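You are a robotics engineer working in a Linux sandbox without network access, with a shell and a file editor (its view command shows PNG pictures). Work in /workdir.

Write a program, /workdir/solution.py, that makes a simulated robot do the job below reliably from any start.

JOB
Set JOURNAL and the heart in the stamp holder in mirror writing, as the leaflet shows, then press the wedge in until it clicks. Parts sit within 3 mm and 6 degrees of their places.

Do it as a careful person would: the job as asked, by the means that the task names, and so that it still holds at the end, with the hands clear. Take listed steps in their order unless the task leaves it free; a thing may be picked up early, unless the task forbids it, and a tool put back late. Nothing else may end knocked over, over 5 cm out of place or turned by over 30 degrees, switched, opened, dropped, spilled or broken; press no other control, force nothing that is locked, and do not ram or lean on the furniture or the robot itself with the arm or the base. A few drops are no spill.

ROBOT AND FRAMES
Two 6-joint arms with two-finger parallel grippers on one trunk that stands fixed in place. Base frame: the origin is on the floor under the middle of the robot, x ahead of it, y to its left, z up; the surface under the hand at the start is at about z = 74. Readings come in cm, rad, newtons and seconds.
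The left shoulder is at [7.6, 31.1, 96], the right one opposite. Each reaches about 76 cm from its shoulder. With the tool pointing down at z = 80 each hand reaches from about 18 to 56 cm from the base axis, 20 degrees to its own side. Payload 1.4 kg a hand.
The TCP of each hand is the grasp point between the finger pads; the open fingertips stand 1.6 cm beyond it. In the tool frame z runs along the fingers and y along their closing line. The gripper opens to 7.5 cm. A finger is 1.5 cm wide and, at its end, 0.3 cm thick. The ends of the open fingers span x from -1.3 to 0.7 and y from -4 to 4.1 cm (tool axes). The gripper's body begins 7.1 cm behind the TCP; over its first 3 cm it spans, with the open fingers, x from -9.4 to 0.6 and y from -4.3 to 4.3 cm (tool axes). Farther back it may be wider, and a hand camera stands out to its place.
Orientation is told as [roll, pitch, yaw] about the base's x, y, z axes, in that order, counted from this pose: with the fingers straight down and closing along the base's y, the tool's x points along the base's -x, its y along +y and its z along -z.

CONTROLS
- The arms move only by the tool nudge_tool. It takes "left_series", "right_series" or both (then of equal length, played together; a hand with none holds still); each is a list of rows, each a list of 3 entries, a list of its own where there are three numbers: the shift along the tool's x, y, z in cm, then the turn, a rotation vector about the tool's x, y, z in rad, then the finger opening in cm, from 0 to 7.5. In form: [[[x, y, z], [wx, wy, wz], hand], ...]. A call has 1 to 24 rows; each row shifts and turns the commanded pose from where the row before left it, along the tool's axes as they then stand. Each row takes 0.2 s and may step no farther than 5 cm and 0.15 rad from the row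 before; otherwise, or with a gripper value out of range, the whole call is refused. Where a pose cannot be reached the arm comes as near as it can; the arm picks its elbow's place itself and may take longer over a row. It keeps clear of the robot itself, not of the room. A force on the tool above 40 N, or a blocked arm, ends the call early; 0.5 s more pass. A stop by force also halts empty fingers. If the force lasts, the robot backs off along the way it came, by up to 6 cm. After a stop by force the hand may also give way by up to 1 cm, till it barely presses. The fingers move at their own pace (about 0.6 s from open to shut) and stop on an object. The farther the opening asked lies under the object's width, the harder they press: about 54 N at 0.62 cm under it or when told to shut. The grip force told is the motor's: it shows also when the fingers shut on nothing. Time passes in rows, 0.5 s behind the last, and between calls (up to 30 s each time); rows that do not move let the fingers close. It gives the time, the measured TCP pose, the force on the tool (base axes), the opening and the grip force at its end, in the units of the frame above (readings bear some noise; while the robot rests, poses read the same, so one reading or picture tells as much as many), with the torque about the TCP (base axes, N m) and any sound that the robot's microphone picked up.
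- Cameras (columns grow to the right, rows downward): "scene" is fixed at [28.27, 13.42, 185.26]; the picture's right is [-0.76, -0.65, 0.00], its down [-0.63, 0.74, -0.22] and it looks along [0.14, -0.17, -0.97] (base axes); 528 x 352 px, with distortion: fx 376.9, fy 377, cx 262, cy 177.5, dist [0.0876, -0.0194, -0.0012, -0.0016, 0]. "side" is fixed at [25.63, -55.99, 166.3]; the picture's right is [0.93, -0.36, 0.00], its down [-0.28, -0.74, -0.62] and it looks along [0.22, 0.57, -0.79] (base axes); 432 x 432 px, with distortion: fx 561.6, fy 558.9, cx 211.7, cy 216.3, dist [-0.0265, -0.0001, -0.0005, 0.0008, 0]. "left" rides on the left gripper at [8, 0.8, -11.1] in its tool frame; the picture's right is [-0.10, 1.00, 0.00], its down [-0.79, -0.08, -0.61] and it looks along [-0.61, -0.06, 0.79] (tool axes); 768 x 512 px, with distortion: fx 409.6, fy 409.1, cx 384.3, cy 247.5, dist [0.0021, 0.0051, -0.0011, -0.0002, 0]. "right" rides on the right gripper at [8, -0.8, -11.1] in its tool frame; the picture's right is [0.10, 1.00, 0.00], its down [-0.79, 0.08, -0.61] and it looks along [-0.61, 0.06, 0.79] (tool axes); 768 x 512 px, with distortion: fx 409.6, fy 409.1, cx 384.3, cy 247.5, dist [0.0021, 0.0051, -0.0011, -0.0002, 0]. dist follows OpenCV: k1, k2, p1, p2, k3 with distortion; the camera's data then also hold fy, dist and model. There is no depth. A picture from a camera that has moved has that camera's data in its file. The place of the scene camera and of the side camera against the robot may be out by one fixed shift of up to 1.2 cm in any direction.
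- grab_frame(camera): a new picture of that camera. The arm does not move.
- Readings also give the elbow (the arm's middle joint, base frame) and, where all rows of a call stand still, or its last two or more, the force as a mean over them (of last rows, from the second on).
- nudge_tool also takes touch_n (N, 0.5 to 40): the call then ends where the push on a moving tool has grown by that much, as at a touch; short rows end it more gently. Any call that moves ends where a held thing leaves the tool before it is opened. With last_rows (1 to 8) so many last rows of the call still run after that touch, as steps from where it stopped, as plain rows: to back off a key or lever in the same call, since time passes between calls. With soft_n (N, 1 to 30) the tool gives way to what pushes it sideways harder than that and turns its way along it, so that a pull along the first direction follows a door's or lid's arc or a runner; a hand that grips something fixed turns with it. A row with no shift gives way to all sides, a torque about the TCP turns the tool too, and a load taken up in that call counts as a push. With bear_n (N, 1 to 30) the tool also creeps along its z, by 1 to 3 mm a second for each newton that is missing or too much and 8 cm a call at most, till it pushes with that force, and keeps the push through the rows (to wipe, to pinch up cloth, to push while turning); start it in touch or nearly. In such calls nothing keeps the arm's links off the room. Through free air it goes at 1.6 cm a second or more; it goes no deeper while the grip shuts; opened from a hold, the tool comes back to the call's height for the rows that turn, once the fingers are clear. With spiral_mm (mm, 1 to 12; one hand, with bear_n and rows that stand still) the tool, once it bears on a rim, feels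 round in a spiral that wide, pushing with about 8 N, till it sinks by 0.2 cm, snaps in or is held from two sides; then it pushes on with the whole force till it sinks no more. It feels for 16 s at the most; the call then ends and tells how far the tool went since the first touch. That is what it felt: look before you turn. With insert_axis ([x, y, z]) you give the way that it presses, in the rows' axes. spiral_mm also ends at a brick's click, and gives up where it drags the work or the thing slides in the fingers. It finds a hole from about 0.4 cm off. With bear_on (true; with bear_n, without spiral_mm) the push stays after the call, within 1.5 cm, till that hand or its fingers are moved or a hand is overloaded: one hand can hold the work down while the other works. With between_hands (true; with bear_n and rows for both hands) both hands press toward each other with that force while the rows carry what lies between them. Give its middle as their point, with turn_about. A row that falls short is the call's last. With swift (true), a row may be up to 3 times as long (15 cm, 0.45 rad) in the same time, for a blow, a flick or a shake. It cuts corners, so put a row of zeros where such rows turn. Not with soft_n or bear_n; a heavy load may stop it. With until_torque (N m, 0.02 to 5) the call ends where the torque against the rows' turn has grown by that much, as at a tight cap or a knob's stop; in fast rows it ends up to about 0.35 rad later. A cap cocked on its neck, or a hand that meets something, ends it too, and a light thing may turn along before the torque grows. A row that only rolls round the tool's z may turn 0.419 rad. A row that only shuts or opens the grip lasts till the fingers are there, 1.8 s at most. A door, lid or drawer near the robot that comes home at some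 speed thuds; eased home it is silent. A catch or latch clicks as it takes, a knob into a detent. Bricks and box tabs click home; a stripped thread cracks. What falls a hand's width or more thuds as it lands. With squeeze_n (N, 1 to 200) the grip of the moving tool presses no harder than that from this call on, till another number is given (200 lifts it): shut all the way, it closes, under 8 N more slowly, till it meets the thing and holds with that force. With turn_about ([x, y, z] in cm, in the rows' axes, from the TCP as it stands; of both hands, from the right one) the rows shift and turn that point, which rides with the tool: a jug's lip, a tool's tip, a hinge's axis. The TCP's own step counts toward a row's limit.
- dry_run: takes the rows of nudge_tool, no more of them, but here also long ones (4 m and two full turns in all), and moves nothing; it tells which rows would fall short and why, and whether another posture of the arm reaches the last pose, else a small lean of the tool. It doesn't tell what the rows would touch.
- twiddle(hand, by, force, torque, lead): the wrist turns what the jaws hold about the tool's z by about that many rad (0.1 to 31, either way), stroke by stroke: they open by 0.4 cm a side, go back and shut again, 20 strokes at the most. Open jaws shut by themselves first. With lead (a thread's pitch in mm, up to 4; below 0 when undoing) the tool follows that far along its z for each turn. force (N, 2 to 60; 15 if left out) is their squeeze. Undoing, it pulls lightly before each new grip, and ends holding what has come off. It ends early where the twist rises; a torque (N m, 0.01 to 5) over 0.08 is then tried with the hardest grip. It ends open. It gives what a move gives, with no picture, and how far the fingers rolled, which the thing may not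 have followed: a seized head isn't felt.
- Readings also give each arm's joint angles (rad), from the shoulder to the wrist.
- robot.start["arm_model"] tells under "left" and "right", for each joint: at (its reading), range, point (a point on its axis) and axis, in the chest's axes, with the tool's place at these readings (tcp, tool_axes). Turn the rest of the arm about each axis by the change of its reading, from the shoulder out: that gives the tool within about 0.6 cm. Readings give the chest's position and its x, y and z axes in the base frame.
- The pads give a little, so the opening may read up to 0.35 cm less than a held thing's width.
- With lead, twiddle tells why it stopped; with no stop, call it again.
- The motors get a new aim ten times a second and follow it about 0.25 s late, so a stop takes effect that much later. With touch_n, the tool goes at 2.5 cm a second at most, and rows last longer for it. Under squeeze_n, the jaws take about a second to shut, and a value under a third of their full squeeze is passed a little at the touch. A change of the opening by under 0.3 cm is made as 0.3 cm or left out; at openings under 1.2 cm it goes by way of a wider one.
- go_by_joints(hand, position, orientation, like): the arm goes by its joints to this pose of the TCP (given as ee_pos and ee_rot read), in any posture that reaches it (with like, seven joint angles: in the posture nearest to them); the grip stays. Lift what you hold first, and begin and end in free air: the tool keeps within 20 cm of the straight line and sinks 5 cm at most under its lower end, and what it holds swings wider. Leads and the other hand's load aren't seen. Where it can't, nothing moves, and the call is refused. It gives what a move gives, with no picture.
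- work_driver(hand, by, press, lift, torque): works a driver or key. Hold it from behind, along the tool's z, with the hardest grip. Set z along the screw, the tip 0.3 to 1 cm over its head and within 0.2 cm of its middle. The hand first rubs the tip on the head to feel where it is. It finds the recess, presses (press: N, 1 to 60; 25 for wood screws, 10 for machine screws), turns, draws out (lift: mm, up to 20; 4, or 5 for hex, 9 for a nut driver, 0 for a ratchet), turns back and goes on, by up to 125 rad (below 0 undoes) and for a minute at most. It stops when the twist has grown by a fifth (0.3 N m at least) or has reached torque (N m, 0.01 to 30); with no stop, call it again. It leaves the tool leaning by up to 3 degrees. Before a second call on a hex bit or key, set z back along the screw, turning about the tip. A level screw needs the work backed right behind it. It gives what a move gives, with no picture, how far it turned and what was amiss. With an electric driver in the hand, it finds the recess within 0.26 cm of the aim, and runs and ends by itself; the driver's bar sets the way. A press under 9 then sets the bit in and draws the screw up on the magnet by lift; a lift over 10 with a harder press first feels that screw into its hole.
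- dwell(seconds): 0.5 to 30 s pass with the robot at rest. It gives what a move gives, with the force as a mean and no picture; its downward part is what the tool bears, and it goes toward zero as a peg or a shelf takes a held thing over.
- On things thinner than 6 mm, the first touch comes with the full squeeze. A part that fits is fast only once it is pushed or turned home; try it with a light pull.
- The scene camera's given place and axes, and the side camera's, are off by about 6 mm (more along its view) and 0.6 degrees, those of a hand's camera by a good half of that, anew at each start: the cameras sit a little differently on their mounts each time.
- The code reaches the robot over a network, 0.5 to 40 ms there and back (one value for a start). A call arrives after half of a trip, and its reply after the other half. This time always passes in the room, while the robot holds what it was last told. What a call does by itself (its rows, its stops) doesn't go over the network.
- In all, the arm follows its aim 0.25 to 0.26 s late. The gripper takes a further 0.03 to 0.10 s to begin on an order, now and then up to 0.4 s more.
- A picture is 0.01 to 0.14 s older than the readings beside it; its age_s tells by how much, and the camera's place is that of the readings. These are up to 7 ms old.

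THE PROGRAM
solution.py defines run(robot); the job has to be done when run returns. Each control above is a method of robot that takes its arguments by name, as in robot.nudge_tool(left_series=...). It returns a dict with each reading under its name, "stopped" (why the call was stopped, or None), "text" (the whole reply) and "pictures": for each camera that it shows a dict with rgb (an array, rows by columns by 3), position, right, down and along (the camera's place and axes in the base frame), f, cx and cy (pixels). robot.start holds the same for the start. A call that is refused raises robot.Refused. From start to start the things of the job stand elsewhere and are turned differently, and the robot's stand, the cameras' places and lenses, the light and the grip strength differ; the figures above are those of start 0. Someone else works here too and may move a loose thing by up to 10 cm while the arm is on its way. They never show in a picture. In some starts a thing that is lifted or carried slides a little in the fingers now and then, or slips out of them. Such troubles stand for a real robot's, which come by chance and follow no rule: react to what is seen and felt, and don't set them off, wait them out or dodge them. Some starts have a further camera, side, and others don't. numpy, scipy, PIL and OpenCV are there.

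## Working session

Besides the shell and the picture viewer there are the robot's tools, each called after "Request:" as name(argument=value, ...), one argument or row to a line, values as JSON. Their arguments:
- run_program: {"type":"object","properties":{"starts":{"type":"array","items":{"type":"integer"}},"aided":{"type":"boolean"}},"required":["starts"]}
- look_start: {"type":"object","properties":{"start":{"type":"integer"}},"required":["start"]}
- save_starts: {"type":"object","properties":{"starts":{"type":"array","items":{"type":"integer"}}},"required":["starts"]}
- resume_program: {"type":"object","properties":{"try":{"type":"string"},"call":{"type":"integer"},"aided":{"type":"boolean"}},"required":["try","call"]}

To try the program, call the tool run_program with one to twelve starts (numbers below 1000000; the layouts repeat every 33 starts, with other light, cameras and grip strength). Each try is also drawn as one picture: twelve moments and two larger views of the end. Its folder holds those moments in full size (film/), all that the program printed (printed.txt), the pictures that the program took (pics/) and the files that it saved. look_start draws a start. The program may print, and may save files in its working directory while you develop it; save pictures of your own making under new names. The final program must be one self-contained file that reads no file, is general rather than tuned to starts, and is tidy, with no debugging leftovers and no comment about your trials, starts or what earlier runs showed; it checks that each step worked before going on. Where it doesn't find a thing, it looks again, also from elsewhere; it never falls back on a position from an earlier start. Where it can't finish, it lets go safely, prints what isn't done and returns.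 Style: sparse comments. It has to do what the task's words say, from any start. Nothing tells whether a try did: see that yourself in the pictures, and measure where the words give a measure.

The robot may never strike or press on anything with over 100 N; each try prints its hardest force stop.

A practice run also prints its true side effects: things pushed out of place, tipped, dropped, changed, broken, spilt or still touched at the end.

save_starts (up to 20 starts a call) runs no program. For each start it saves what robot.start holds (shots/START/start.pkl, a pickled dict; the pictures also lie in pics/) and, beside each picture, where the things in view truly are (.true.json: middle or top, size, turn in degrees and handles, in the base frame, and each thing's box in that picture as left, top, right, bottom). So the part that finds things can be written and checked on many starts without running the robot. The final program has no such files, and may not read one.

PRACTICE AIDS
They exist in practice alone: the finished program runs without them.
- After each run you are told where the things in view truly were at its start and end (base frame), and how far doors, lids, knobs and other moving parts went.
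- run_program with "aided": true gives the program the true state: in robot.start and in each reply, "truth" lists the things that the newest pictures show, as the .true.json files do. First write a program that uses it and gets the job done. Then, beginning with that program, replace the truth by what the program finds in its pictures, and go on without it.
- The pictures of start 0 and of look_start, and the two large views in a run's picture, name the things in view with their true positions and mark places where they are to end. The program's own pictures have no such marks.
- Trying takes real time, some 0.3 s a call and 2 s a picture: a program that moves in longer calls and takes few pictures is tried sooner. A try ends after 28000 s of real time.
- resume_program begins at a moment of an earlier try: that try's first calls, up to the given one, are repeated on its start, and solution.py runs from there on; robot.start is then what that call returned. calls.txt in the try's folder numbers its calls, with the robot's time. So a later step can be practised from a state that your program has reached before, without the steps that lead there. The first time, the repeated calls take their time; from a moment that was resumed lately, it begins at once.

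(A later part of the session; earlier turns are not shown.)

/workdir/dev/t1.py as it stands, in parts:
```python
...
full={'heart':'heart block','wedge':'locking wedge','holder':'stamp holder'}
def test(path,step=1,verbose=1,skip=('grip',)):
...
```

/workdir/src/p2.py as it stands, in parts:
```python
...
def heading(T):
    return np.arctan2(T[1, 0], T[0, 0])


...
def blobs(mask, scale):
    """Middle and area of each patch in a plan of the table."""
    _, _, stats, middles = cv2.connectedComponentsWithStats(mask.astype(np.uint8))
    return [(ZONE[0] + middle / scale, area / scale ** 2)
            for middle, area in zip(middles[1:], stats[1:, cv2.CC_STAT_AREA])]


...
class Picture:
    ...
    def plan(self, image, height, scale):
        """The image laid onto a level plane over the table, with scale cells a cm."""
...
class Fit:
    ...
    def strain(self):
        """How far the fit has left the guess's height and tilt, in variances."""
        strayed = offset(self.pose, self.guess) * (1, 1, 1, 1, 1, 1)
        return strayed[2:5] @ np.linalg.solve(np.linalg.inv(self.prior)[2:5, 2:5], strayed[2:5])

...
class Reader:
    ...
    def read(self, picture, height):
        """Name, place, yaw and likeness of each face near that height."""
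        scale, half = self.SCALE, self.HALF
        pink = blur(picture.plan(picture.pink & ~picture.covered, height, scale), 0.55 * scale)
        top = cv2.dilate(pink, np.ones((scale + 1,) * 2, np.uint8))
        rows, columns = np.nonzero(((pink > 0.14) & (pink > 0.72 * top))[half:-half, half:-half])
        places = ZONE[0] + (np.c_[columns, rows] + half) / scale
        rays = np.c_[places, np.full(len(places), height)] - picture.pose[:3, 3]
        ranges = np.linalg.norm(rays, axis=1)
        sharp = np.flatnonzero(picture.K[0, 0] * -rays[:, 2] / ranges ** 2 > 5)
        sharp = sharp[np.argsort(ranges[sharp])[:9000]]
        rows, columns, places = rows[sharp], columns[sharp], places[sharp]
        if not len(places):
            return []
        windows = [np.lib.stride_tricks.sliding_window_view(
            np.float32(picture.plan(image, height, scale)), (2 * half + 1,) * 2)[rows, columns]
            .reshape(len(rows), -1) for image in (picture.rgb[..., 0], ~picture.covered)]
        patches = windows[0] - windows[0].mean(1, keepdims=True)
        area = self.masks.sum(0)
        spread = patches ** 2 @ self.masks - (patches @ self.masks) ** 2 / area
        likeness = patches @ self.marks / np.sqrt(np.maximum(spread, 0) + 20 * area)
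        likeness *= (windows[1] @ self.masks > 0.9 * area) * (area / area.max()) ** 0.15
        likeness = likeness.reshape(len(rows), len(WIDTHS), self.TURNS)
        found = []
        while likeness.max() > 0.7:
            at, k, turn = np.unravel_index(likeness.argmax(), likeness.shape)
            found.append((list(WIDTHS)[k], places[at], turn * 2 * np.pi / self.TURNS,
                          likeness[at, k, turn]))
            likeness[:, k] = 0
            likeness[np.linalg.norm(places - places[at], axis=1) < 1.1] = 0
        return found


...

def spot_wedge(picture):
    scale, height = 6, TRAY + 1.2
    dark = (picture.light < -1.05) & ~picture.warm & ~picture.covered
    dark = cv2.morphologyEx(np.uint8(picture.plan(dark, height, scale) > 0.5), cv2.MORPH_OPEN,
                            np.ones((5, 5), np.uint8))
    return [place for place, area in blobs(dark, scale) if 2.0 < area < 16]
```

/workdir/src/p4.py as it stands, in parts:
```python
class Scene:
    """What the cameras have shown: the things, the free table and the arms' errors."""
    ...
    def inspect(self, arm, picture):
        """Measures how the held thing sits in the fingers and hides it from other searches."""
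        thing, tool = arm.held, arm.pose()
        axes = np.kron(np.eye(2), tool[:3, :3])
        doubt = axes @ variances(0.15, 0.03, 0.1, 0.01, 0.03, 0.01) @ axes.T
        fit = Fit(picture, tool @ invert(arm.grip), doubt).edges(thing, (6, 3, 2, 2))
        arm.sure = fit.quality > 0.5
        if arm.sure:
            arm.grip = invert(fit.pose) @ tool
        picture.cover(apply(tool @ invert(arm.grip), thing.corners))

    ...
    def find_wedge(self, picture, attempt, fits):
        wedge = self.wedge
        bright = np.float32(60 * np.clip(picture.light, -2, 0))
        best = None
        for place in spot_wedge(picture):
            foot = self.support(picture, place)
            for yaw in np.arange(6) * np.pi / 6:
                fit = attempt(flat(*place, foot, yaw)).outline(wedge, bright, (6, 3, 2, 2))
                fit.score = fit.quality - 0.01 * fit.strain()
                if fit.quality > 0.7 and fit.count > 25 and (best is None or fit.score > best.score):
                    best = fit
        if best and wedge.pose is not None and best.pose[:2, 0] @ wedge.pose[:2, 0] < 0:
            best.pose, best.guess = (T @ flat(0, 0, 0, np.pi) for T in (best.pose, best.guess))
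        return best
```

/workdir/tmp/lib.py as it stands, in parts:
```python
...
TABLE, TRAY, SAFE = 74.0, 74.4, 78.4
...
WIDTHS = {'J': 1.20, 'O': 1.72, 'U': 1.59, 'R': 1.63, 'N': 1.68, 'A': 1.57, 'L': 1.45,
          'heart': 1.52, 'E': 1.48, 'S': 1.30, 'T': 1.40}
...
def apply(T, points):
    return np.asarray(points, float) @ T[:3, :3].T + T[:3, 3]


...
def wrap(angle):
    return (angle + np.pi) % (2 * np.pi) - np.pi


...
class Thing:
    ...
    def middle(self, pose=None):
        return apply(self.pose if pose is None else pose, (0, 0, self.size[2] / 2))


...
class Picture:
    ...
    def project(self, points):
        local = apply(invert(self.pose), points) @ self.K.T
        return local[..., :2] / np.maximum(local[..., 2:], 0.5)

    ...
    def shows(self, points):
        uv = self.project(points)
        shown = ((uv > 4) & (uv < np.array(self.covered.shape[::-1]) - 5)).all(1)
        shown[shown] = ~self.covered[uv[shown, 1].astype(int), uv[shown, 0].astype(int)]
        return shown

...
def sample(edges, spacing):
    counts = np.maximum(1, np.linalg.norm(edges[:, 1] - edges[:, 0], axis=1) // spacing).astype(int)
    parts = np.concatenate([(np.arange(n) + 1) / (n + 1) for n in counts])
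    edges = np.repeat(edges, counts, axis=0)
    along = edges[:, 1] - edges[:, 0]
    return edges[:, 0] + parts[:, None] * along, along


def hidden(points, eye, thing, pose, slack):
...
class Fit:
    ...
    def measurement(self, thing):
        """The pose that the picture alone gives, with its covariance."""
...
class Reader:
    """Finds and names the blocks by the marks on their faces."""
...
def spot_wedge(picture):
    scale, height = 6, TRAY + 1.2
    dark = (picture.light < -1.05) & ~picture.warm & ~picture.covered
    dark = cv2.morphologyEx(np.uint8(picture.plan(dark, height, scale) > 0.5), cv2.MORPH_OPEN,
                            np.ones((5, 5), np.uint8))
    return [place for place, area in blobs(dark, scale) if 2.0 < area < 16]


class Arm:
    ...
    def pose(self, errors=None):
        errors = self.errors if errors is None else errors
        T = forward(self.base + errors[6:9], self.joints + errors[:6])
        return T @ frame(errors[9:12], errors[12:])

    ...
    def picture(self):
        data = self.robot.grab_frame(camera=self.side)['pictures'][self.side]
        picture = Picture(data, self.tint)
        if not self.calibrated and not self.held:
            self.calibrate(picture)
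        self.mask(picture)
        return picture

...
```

```bash
cd /workdir; cat > dev/t2.py <<'E'
import sys;sys.path.insert(0,'dev')
from t1 import *
import lib
rec=[];wed=[]
orig=Reader.read;cur={}
def read(self,pic,h):
    f=orig(self,pic,h);cur['f']=f;cur['pic']=pic
    for name,place,yaw,lk in f:
        near=min(cur['T'].values(),key=lambda t:np.linalg.norm(place-t['centre'][:2])+100*('tray' in t['name']))
        ok=near['name']==full.get(name,f'letter {name.lower()} block')
        ray=np.r_[place,h]-pic.pose[:3,3];r=np.linalg.norm(ray)
        rec.append((ok,name,near['name'],lk,410*-ray[2]/r**2,abs(wrap(yaw-np.radians(near['yaw']))),pic.project(np.r_[place,h])))
    w=cur['T']['locking wedge']['centre']
    if pic.shows(np.array([w])).all(): 
        u=pic.project(np.array(w)).astype(int);wed.append((pic.light[u[1]-8:u[1]+8,u[0]-8:u[0]+8].min(),len(spot_wedge(pic)),pic.rgb[max(0,u[1]-50):u[1]+50,max(0,u[0]-50):u[0]+50]))
    return f
Reader.read=read
for s in (8,23,29):
    p=f'runs/007_start{s}/log.pkl';cur['T']={t['name']:t for t in pickle.load(open(p,'rb'))[0][1]['truth']}
    test(p,1,0)
for n in WIDTHS:
    r=[x for x in rec if x[0] and x[1]==n];print(n,len(r),np.percentile([x[3] for x in r],[0,10,50,90]),'flips',sum(x[5]>1 for x in r))
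for x in rec:
    if not x[0]: print(x)
print([(round(float(w[0]),1),w[1]) for w in wed])
ims=[cv2.resize(w[2],(160,160)) for w in wed[:32]];cv2.imwrite('tmp/a.png',np.vstack([np.hstack(ims[k:k+8]) for k in range(0,len(ims)-7,8)])[...,::-1])
E
python dev/t2.py
```

```text
[np.True_, np.True_]
[-0.28 -0.32  1.23 -0.86  2.52  0.18] [0.23 0.26 0.54]
[ 1.16 -0.43  0.83 -2.58 -1.22  1.71] [-0.31 -0.27  0.53]
[np.True_, np.True_]
[ 0.39 -0.18  1.21  3.08 -0.42 -0.6 ] [0.1  0.34 0.28]
[ 0.08  0.27  0.48  0.17  1.28 -1.11] [-0.05 -0.33  0.57]
[np.True_, np.True_]
[-1.35 -0.14  0.54 -2.29 -0.07 -0.14] [-1.03  0.64  0.49]
[ 0.17 -0.63  1.67  3.47 -1.46 -1.83] [ 1.05 -0.6   0.18]
J 56 [0.72 0.84 0.88 0.9 ] flips 0
O 45 [0.84 0.93 0.96 0.97] flips 25
U 50 [0.71 0.91 0.94 0.95] flips 1
R 57 [0.82 0.93 0.95 0.96] flips 1
N 58 [0.76 0.93 0.95 0.96] flips 0
A 53 [0.81 0.9  0.93 0.95] flips 0
L 54 [0.79 0.89 0.92 0.94] flips 0
heart 65 [0.95 0.95 0.96 0.97] flips 0
E 66 [0.85 0.88 0.91 0.94] flips 0
S 66 [0.86 0.89 0.9  0.92] flips 0
T 54 [0.86 0.9  0.92 0.93] flips 0
(False, 'J', 'letter t block', np.float32(0.82724065), np.float64(18.155324225561916), np.float64(3.12413936106985), array([366.66,  19.87]))
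(False, 'L', 'letter r block', np.float32(0.7285688), np.float64(13.417664623929303), np.float64(3.12413936106985), array([278.54, 181.88]))
(False, 'L', 'letter u block', np.float32(0.78784204), np.float64(17.810097783438223), np.float64(3.12413936106985), array([360.43,  22.66]))
(False, 'L', 'letter r block', np.float32(0.7357797), np.float64(17.022237495597246), np.float64(3.12413936106985), array([410.53,  22.2 ]))
(False, 'N', 'letter o block', np.float32(0.9498961), np.float64(17.16332507932824), np.float64(0.03490658503988797), array([364.43, 208.72]))
(False, 'N', 'letter o block', np.float32(0.9428699), np.float64(15.668304449584197), np.float64(0.03490658503988797), array([331.62, 125.18]))
(False, 'N', 'letter o block', np.float32(0.95885926), np.float64(19.07630428000158), np.float64(0.03490658503988797), array([336.04,  43.8 ]))
(False, 'N', 'letter o block', np.float32(0.94313496), np.float64(20.209608731048576), np.float64(0.03490658503988797), array([365.74,  87.45]))
(False, 'N', 'letter o block', np.float32(0.9649811), np.float64(20.62432103960593), np.float64(0.03490658503988797), array([433.82,  38.85]))
(False, 'N', 'letter o block', np.float32(0.96153957), np.float64(22.297189307747256), np.float64(0.03490658503988797), array([377.89,  44.67]))
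(False, 'N', 'letter o block', np.float32(0.95091105), np.float64(22.48179531993969), np.float64(0.03490658503988797), array([372.92,  39.98]))
(False, 'N', 'letter o block', np.float32(0.9599423), np.float64(18.259065715282436), np.float64(0.03490658503988797), array([342.23,  92.23]))
(False, 'J', 'letter t block', np.float32(0.77096367), np.float64(14.791793461400934), np.float64(3.089232776029963), array([285.12,  12.98]))
(False, 'heart', 'stamp holder', np.float32(0.77106184), np.float64(5.334818816263682), np.float64(0.12217304763960257), array([318.96, 335.93]))
(False, 'L', 'letter r block', np.float32(0.78587973), np.float64(20.018735528755137), np.float64(3.12413936106985), array([486.02,  32.42]))
(False, 'L', 'letter u block', np.float32(0.77064866), np.float64(19.277424010985214), np.float64(3.12413936106985), array([472.77,  22.48]))
(False, 'J', 'letter t block', np.float32(0.75278324), np.float64(19.0960691182233), np.float64(2.9496064358704173), array([314.4 ,  13.78]))
(False, 'J', 'letter t block', np.float32(0.7977207), np.float64(20.24709156291068), np.float64(3.12413936106985), array([309.65,  16.8 ]))
[(-1.1, 0), (-0.8, 0), (-0.9, 0), (-1.2, 1), (-0.8, 0), (-0.9, 0), (-0.9, 0), (-0.7, 0), (-0.7, 0), (-1.0, 1), (-0.9, 0), (-1.0, 0), (-1.1, 0), (-0.8, 0), (-1.5, 0), (-1.1, 0), (-1.1, 0), (-1.1, 0), (-1.0, 0), (-1.0, 0), (-1.2, 1), (-1.0, 0), (-1.5, 1), (-1.0, 0), (-1.1, 0), (-1.0, 0), (-0.9, 0), (-1.0, 0), (-1.1, 0), (-1.1, 0), (-1.1, 0), (-1.0, 0), (-1.0, 0), (-1.1, 0), (-1.1, 0), (-1.1, 0), (-0.8, 0), (-0.0, 0), (0.0, 0), (0.1, 1), (-0.0, 0), (0.0, 0), (-1.1, 1), (0.0, 1), (-1.1, 0), (0.0, 1), (-0.2, 0), (-0.2, 0), (-0.2, 0), (-0.1, 0), (-0.6, 0), (-0.9, 1), (-0.7, 0), (-0.8, 0), (-0.9, 0), (-1.5, 1), (-1.2, 0)][ WARN:0@18.704] global loadsave.cpp:1063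 imwrite_ Unsupported depth image for selected encoder is fallbacked to CV_8U.
```

View /workdir/tmp/a.png

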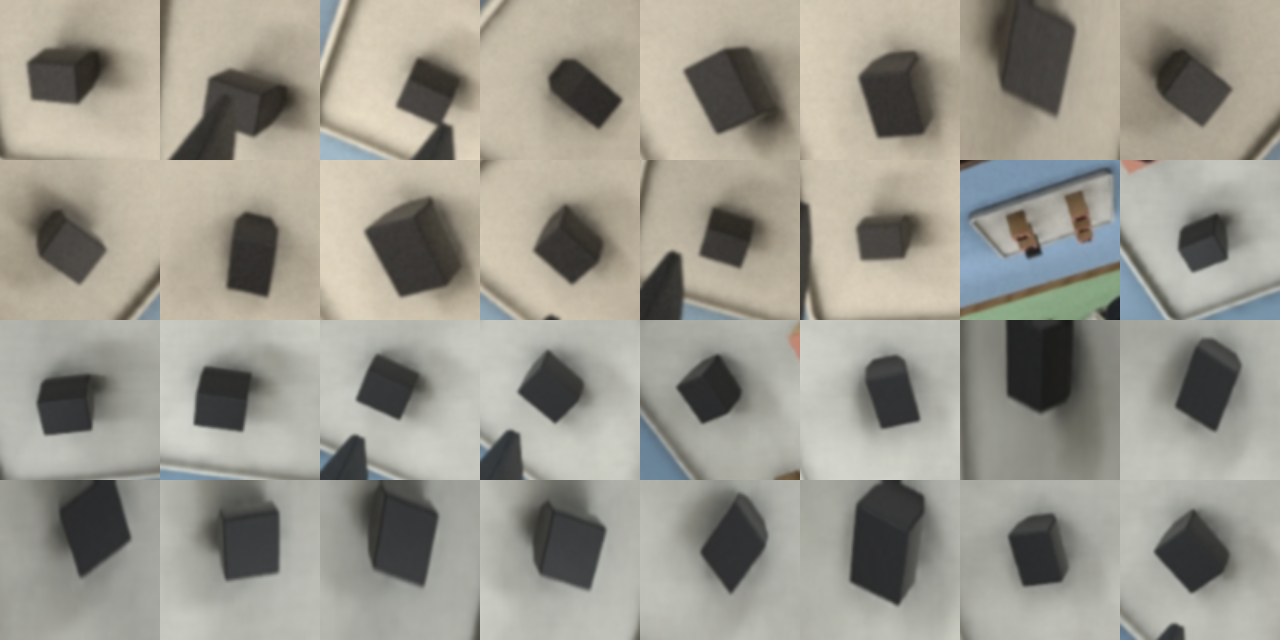

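```bash
cd /workdir; python - <<'E'
p='/workdir/src/p2.py';s=open(p).read()
s=s.replace(''' * (1, 1, 1, 1, 1, 1)''','')
a=s.index("        sharp = np.flatnonzero(picture.K");b=s.index("        likeness = likeness.reshape")
s=s[:a]+'''        disc = cv2.getStructuringElement(cv2.MORPH_ELLIPSE, (2 * scale + 3,) * 2)
        whole = cv2.erode(np.uint8(picture.plan(~picture.covered, height, scale) > 0.5), disc)
        sharp = picture.K[0, 0] * -rays[:, 2] / ranges ** 2 > 5.5
        usable = np.flatnonzero(sharp & picture.shows(rays + picture.pose[:3, 3]))
        usable = usable[np.argsort(ranges[usable])[:9000]]
        rows, columns, places = rows[usable], columns[usable], places[usable]
        if not len(places):
            return []
        patches = np.lib.stride_tricks.sliding_window_view(
            np.float32(picture.plan(picture.rgb[..., 0], height, scale)), (2 * half + 1,) * 2)
        patches = patches[rows, columns].reshape(len(rows), -1)
        patches -= patches.mean(1, keepdims=True)
        area = self.masks.sum(0)
        spread = patches ** 2 @ self.masks - (patches @ self.masks) ** 2 / area
        likeness = patches @ self.marks / np.sqrt(np.maximum(spread, 0) + 20 * area)
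        likeness *= (area / area.max()) ** 0.15
'''+s[b:]
s=s.replace('''        while likeness.max() > 0.7:
            at, k, turn = np.unravel_index(likeness.argmax(), likeness.shape)
            found.append((list(WIDTHS)[k], places[at], turn * 2 * np.pi / self.TURNS,
                          likeness[at, k, turn]))
            likeness[:, k] = 0
''','''        while likeness.max() > 0.76:
            at, k, turn = np.unravel_index(likeness.argmax(), likeness.shape)
            if whole[rows[at] + half, columns[at] + half]:
                found.append((list(WIDTHS)[k], places[at], turn * 2 * np.pi / self.TURNS,
                              likeness[at, k, turn]))
                likeness[:, k] = 0
''')
a=s.index("def spot_wedge")
s=s[:a]+'''def spot_wedge(picture):
    """Places of small grey patches that are darker than what lies around them."""
    scale, height = 6, TRAY + 1.2
    shade = picture.plan(np.where(picture.covered, 0, picture.light + 3), height, scale)
    around = cv2.morphologyEx(np.float32(shade), cv2.MORPH_CLOSE, np.ones((5 * scale + 1,) * 2))
    grey = picture.plan((picture.warmth < 0.55) & ~picture.covered, height, scale) > 0.5
    dark = np.uint8(grey & (shade < 2.5) & (around - shade > 0.4))
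    dark = cv2.morphologyEx(dark, cv2.MORPH_OPEN, cv2.getStructuringElement(cv2.MORPH_ELLIPSE, (7, 7)))
    return [place for place, area in blobs(dark, scale) if 2.0 < area < 18]
'''
open(p,'w').write(s)
p='/workdir/src/p4.py';s=open(p).read()
s=s.replace("(6, 3, 2, 2))\n                fit.score","(6, 3, 2, 2))\n                fit.score")
s=s.replace("                if fit.quality > 0.7 and","                DBG.append((place,yaw,fit.quality,fit.strain(),fit.count,heading(fit.pose)))\n                if fit.quality > 0.7 and")
open(p,'w').write(s+'DBG=[]\n')
E
cat > dev/t3.py <<'E'
import sys;sys.path.insert(0,'dev')
from t1 import *
import lib
o=Scene.find_wedge;cur={}
def fw(self,pic,att,fits):
    lib.DBG.clear();b=o(self,pic,att,fits);w=cur['T']['locking wedge']
    vis=pic.shows(np.array([w['centre']])).all();rng=np.linalg.norm(pic.pose[:3,3]-w['centre'])
    good=[d for d in lib.DBG if np.linalg.norm(d[0]-w['centre'][:2])<2.5];bad=[d for d in lib.DBG if np.linalg.norm(d[0]-w['centre'][:2])>=2.5]
    e=lambda d:abs(np.degrees(wrap(2*(d[5]-np.radians(w['yaw'])))/2))
    f=lambda L:(lambda d:f'q{d[2]:.2f} s{d[3]:.1f} n{d[4]} e{e(d):.0f}')(max(L,key=lambda d:d[2]-.01*d[3])) if L else '-'
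    if (vis and rng<40) or bad: print(int(vis),round(rng),'|',f([d for d in good if e(d)<15]),'|',f([d for d in good if e(d)>=15]),'| other',f(bad))
    return b
Scene.find_wedge=fw
for s in (8,23,29):
    p=f'runs/007_start{s}/log.pkl';cur['T']={t['name']:t for t in pickle.load(open(p,'rb'))[0][1]['truth']}
    test(p,1,0)
E
python dev/t3.py | grep -v '^\['; python dev/t2.py 2>&1 | grep -v "^(False, 'N'" | grep -v '^\[' | cut -c1-150
```

```text
0 57 | - | - | other q0.20 s0.6 n41 e80
0 55 | - | - | other q0.07 s0.0 n41 e12
0 52 | - | - | other q0.22 s0.0 n41 e89
0 53 | - | - | other q0.24 s0.0 n41 e79
0 54 | - | - | other q0.37 s0.0 n41 e6
0 44 | - | - | other q0.32 s0.4 n34 e16
0 37 | - | - | other q0.20 s0.0 n41 e11
0 37 | - | - | other q0.17 s0.0 n41 e12
0 41 | - | - | other q0.22 s0.0 n41 e10
0 42 | - | - | other q0.07 s0.0 n41 e20
0 42 | - | - | other q0.10 s0.0 n41 e36
0 44 | - | - | other q0.20 s0.0 n41 e80
0 42 | - | - | other q0.05 s0.0 n41 e11
0 43 | - | - | other q0.29 s0.0 n41 e62
0 51 | - | - | other q0.41 s0.0 n32 e5
0 45 | - | - | other q0.32 s0.0 n41 e79
0 58 | - | - | other q0.20 s0.0 n41 e11
0 56 | - | - | other q0.22 s0.1 n41 e75
0 57 | - | - | other q0.15 s0.0 n41 e12
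0 56 | - | - | other q0.20 s0.0 n41 e81
1 23 | q0.95 s2.1 n41 e2 | q0.51 s0.7 n41 e85 | other -
1 22 | - | - | other q0.00 s0.0 n41 e81
1 27 | q0.93 s7.2 n41 e1 | q0.39 s0.5 n41 e78 | other -
1 24 | q1.00 s13.1 n41 e2 | q0.47 s0.2 n38 e87 | other -
1 21 | q0.71 s5.1 n41 e4 | q0.37 s0.1 n41 e79 | other -
1 22 | q0.66 s7.0 n41 e2 | q0.34 s0.6 n41 e88 | other q0.15 s0.0 n41 e18
0 23 | - | - | other q0.17 s0.0 n41 e25
1 22 | - | - | other q0.17 s0.0 n41 e9
1 23 | q0.62 s2.1 n32 e1 | q0.52 s0.0 n23 e89 | other q0.00 s0.0 n41 e81
1 25 | q0.80 s2.5 n41 e1 | q0.41 s0.2 n41 e87 | other q0.17 s0.0 n41 e80
1 25 | q0.59 s1.3 n41 e5 | q0.32 s0.0 n41 e89 | other q0.17 s0.0 n41 e81
1 22 | q0.54 s0.1 n26 e0 | q0.55 s0.0 n22 e89 | other q0.15 s0.0 n41 e10
0 23 | - | - | other q0.22 s0.1 n41 e22
0 21 | - | - | other q0.24 s0.0 n41 e47
1 24 | q0.85 s4.5 n41 e0 | q0.47 s0.1 n38 e89 | other q0.17 s0.0 n41 e25
1 21 | q0.83 s4.6 n41 e1 | q0.41 s0.0 n41 e79 | other -
1 24 | q0.90 s4.8 n41 e2 | q0.37 s0.3 n41 e41 | other -
1 28 | q0.85 s2.4 n41 e4 | q0.39 s0.2 n41 e77 | other q0.15 s0.0 n41 e10
1 27 | q0.66 s1.8 n41 e1 | q0.34 s0.0 n41 e59 | other q0.17 s0.0 n41 e81
0 72 | - | - | other q0.10 s0.0 n41 e2
0 67 | - | - | other q0.00 s0.0 n41 e77
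0 72 | - | - | other q0.00 s0.0 n41 e77
0 69 | - | - | other q0.22 s0.0 n41 e80
0 65 | - | - | other q0.00 s0.0 n38 e77
0 68 | - | - | other q0.37 s0.2 n41 e89
0 65 | - | - | other q0.15 s0.0 n41 e89
0 62 | - | - | other q0.30 s0.0 n44 e64
0 59 | - | - | other q0.24 s0.0 n41 e87
0 56 | - | - | other q0.18 s0.0 n38 e36
0 51 | - | - | other q0.17 s0.0 n41 e2
0 63 | - | - | other q0.32 s0.1 n41 e89
0 55 | - | - | other q0.17 s0.0 n41 e2
0 54 | - | - | other q0.32 s0.2 n41 e90
0 55 | - | - | other q0.22 s0.1 n41 e80
0 58 | - | - | other q0.20 s0.0 n41 e88
0 62 | - | - | other q0.20 s0.0 n41 e88
0 69 | - | - | other q0.29 s0.1 n38 e83
0 69 | - | - | other q0.27 s0.0 n41 e82
1 77 | - | - | other q0.39 s0.0 n41 e9
0 68 | - | - | other q0.05 s0.0 n41 e82
1 29 | q0.98 s1.7 n41 e1 | q0.49 s1.9 n41 e35 | other q0.20 s0.1 n41 e76
1 24 | q0.93 s3.4 n41 e1 | q0.44 s0.4 n41 e80 | other -
1 24 | q1.00 s2.5 n44 e0 | q0.41 s0.3 n41 e79 | other -
1 27 | q1.00 s3.5 n44 e2 | q0.34 s0.3 n41 e77 | other -
1 26 | q0.98 s2.6 n41 e3 | q0.41 s0.1 n41 e80 | other q0.24 s0.1 n41 e7
1 30 | q1.00 s2.0 n41 e3 | q0.44 s0.3 n41 e83 | other -
1 26 | q1.00 s6.6 n41 e1 | q0.37 s0.2 n41 e85 | other -
1 27 | q1.00 s0.4 n27 e1 | q0.38 s0.0 n32 e89 | other -
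1 24 | q0.98 s4.2 n41 e1 | q0.61 s1.1 n38 e87 | other q0.20 s0.1 n41 e2
1 24 | q0.92 s1.5 n26 e1 | q0.29 s0.1 n34 e72 | other -
1 25 | q0.51 s1.4 n41 e1 | q0.44 s0.0 n27 e88 | other q0.00 s0.0 n35 e77
1 25 | q0.77 s3.3 n35 e1 | q0.54 s0.0 n24 e88 | other q0.20 s0.0 n41 e81
1 25 | q0.73 s3.1 n41 e1 | q0.41 s0.0 n41 e73 | other q0.20 s0.0 n41 e81
1 26 | q1.00 s4.5 n41 e3 | q0.37 s0.5 n41 e90 | other -
1 22 | q0.94 s4.2 n34 e1 | q0.38 s0.0 n37 e75 | other -
1 25 | q0.95 s8.2 n41 e0 | q0.37 s0.1 n41 e67 | other -
1 23 | q1.00 s5.6 n41 e3 | q0.39 s0.1 n41 e81 | other -
1 23 | q0.93 s3.3 n44 e1 | q0.41 s0.0 n37 e75 | other -
1 30 | q0.80 s0.8 n44 e1 | q0.44 s0.0 n41 e79 | other -
1 28 | q0.78 s1.4 n41 e0 | q0.37 s0.1 n41 e42 | other q0.20 s0.0 n41 e77
0 72 | - | - | other q0.15 s0.4 n41 e13
0 67 | - | - | other q0.20 s0.0 n41 e61
0 72 | - | - | other q0.20 s0.0 n41 e87
0 68 | - | - | other q0.24 s0.0 n41 e30
0 57 | - | - | other q0.16 s0.0 n44 e61
0 64 | - | - | other q0.29 s0.0 n41 e50
0 60 | - | - | other q0.24 s0.0 n41 e28
0 58 | - | - | other q0.22 s0.0 n41 e46
0 56 | - | - | other q0.27 s0.0 n44 e29
0 55 | - | - | other q0.31 s0.0 n29 e29
0 49 | - | - | other q0.27 s0.0 n41 e20
0 53 | - | - | other q0.20 s0.0 n41 e61
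0 56 | - | - | other q0.20 s0.0 n41 e10
0 55 | - | - | other q0.17 s0.0 n41 e42
0 61 | - | - | other q0.20 s0.0 n41 e63
0 70 | - | - | other q0.24 s0.1 n41 e4
0 64 | - | - | other q0.27 s0.0 n41 e6
0 71 | - | - | other q0.27 s0.1 n41 e32
1 29 | q0.88 s4.2 n41 e3 | q0.49 s1.2 n41 e26 | other -
1 25 | q0.83 s6.4 n41 e6 | q0.44 s0.2 n41 e89 | other -
1 26 | q0.93 s4.4 n41 e5 | q0.44 s0.3 n41 e83 | other -
1 23 | - | - | other -
1 25 | q0.90 s4.0 n41 e4 | q0.46 s0.1 n41 e83 | other -
1 26 | q0.80 s4.3 n41 e4 | q0.44 s0.0 n41 e82 | other -
1 23 | q0.66 s2.1 n41 e0 | q0.34 s0.0 n41 e77 | other -
1 21 | q0.85 s4.9 n41 e1 | q0.32 s0.9 n41 e90 | other q0.22 s0.1 n41 e1
1 22 | q0.94 s3.1 n33 e1 | q0.37 s0.3 n38 e90 | other -
1 22 | q0.80 s9.3 n41 e1 | q0.41 s0.1 n41 e72 | other -
1 24 | q0.56 s1.2 n41 e5 | q0.32 s0.0 n38 e89 | other -
1 25 | - | - | other -
1 23 | q0.56 s4.3 n41 e2 | q0.37 s0.0 n41 e70 | other q0.20 s0.0 n41 e83
1 22 | q0.56 s2.9 n41 e5 | q0.34 s0.0 n41 e70 | other q0.20 s0.0 n41 e84
1 20 | - | - | other -
1 25 | q0.66 s2.7 n41 e2 | q0.27 s0.3 n41 e55 | other -
1 24 | q0.71 s4.8 n41 e2 | q0.32 s0.3 n41 e89 | other -
1 25 | q0.66 s4.3 n41 e4 | q0.41 s0.1 n41 e65 | other -
1 25 | q0.80 s5.5 n41 e3 | q0.39 s0.0 n41 e88 | other -
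1 27 | q0.71 s2.5 n41 e6 | q0.41 s0.1 n41 e89 | other -
1 28 | q0.76 s2.6 n41 e7 | q0.51 s0.1 n41 e85 | other -
1 27 | q0.71 s2.3 n41 e2 | q0.44 s0.0 n41 e38 | other q0.17 s0.0 n41 e81
Traceback (most recent call last):
  File "/workdir/dev/t2.py", line 20, in <module>
    test(p,1,0)
    ~~~~^^^^^^^
  File "/workdir/dev/t1.py", line 19, in test
    sc.look(a)
    ~~~~~~~^^^
  File "/workdir/tmp/lib.py", line 820, in look
    fits.update(self.find_blocks(picture, attempt, holder, arm.held))
                ~~~~~~~~~~~~~~~~^^^^^^^^^^^^^^^^^^^^^^^^^^^^^^^^^^^^
  File "/workdir/tmp/lib.py", line 886, in find_blocks
    faces = self.reader.read(picture, height)
  File "/workdir/dev/t2.py", line 15, in read
    u=pic.project(np.array(w)).astype(int);wed.append((pic.light[u[1]-8:u[1]+8,u[0]-8:u[0]+8].min(),len(spot_wedge(pic)),pic.rgb[max(0,u[1]-50):u[1]+5
                                                       ~~~~~~~~~~~~~~~~~~~~~~~~~~~~~~~~~~~~~~~~~~^^
ValueError: zero-size array to reduction operation minimum which has no identity
```

```bash
cd /workdir; python - <<'E'
p='/workdir/src/p4.py';s=open(p).read()
s=s.replace("bright = np.float32(60 * np.clip(picture.light, -2, 0))","bright = np.float32(150 * np.exp(np.minimum(picture.light, 0.2)))")
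open(p,'w').write(s)
E
cat > dev/t3.py <<'E'
import sys;sys.path.insert(0,'dev')
from t1 import *
import lib
o=Scene.find_wedge;cur={};rows=[];ims=[]
def overlay(pic,th,T,size=36,z=4):
    c=pic.project(th.middle(T)).astype(int);im=np.pad(pic.rgb,((size,size),(size,size),(0,0)))[c[1]:c[1]+2*size,c[0]:c[0]+2*size]
    im=cv2.resize(np.clip(im*1.2,0,255).astype(np.uint8),None,fx=z,fy=z,interpolation=cv2.INTER_CUBIC)
    P,_=sample(apply(T,th.edges),.2);P=P[~hidden(P,pic.pose[:3,3],th,T,-.02)]
    for u in (pic.project(P)-c+size+.5)*z: cv2.circle(im,tuple(u.astype(int)),1,(0,255,0),-1)
    return im
def fw(self,pic,att,fits):
    lib.DBG.clear();b=o(self,pic,att,fits);w=cur['T']['locking wedge']
    vis=pic.shows(np.array([w['centre']])).all();rng=np.linalg.norm(pic.pose[:3,3]-w['centre'])
    good=[d for d in lib.DBG if np.linalg.norm(d[0]-w['centre'][:2])<2.5]
    e=lambda d:abs(np.degrees(wrap(2*(d[5]-np.radians(w['yaw'])))/2))
    if vis and rng<40:
        rows.append([max([d[2] for d in good if e(d)<15],default=0),max([d[2] for d in good if e(d)>=15],default=0)])
        if b:
            m=b.measurement(self.wedge)[0];rows[-1].append(m[2,3]-74.4);ims.append(overlay(pic,self.wedge,b.pose))
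    return b
Scene.find_wedge=fw
for s in (8,23,29):
    p=f'runs/007_start{s}/log.pkl';cur['T']={t['name']:t for t in pickle.load(open(p,'rb'))[0][1]['truth']}
    test(p,1,0)
print(np.array([r[0] for r in rows]),np.array([r[1] for r in rows]),np.array([r[2] for r in rows if len(r)>2]),sep='\n')
ims=ims[::len(ims)//10][:10];cv2.imwrite('tmp/a.png',np.vstack([np.hstack(ims[k:k+5]) for k in (0,5)])[...,::-1])
E
python dev/t3.py | tail -7; sed -i '/^    if pic.shows(np.array(\[w\]))/,+1d; /^print(\[(round/,$d' dev/t2.py; python dev/t2.py 2>&1 | grep -v "^(False, 'N'" | grep -v '^\[' | cut -c1-150
```

```text
[ 0.45 -0.67  1.7   3.43 -1.55 -1.83] [ 1.16 -0.59  0.2 ]
[0.9  0.   0.93 1.   0.8  0.88 0.91 0.98 0.83 0.81 1.   0.9  1.   1.   0.85 0.95 0.93 1.   1.   1.   1.   1.   0.81 1.   0.92 0.76 0.83 0.8  1.   0.97 1.   1.   1.
 0.9  0.95 0.93 0.95 0.98 0.   0.98 1.   1.   0.85 1.   0.9  0.88 0.   0.78 0.78 0.   0.83 1.   0.9  1.   0.98 1.   0.95]
[0.51 0.   0.44 0.58 0.46 0.51 0.52 0.39 0.44 0.55 0.53 0.44 0.46 0.46 0.41 0.49 0.46 0.46 0.41 0.39 0.46 0.39 0.41 0.63 0.5  0.32 0.55 0.42 0.41 0.37 0.46 0.41 0.38
 0.44 0.44 0.46 0.51 0.41 0.   0.44 0.49 0.44 0.34 0.27 0.46 0.39 0.   0.37 0.42 0.   0.32 0.24 0.46 0.46 0.54 0.63 0.54]
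[-0.28 -0.25 -0.16 -0.25 -0.51 -0.35 -0.26 -0.58 -0.44  0.07 -0.26 -0.47 -0.35 -0.52 -0.81 -0.36  0.03 -0.07 -0.27 -0.27 -0.18  0.16 -0.01 -0.04 -0.4  -0.38 -0.39 -0.37
 -0.13 -0.35 -0.28 -0.17 -0.7  -0.48 -0.97 -0.72 -0.48 -0.21 -0.6  -0.2  -0.07  0.08 -0.29 -0.46 -0.53 -0.49 -0.43 -0.43 -0.56 -0.32 -0.53 -0.5  -0.73]
J 48 [0.78 0.85 0.89 0.9 ] flips 0
O 39 [0.85 0.94 0.96 0.97] flips 23
U 45 [0.9  0.91 0.93 0.95] flips 0
R 53 [0.8  0.92 0.95 0.96] flips 1
N 53 [0.88 0.93 0.95 0.96] flips 0
A 47 [0.89 0.91 0.93 0.95] flips 0
L 46 [0.87 0.88 0.91 0.93] flips 0
heart 65 [0.95 0.95 0.96 0.96] flips 0
E 66 [0.84 0.88 0.91 0.94] flips 0
S 66 [0.87 0.88 0.9  0.92] flips 0
T 46 [0.86 0.9  0.92 0.93] flips 0
(False, 'L', 'letter r block', np.float32(0.7772958), np.float64(20.06630431986988), np.float64(3.12413936106985), array([485.92,  32.69]))
```

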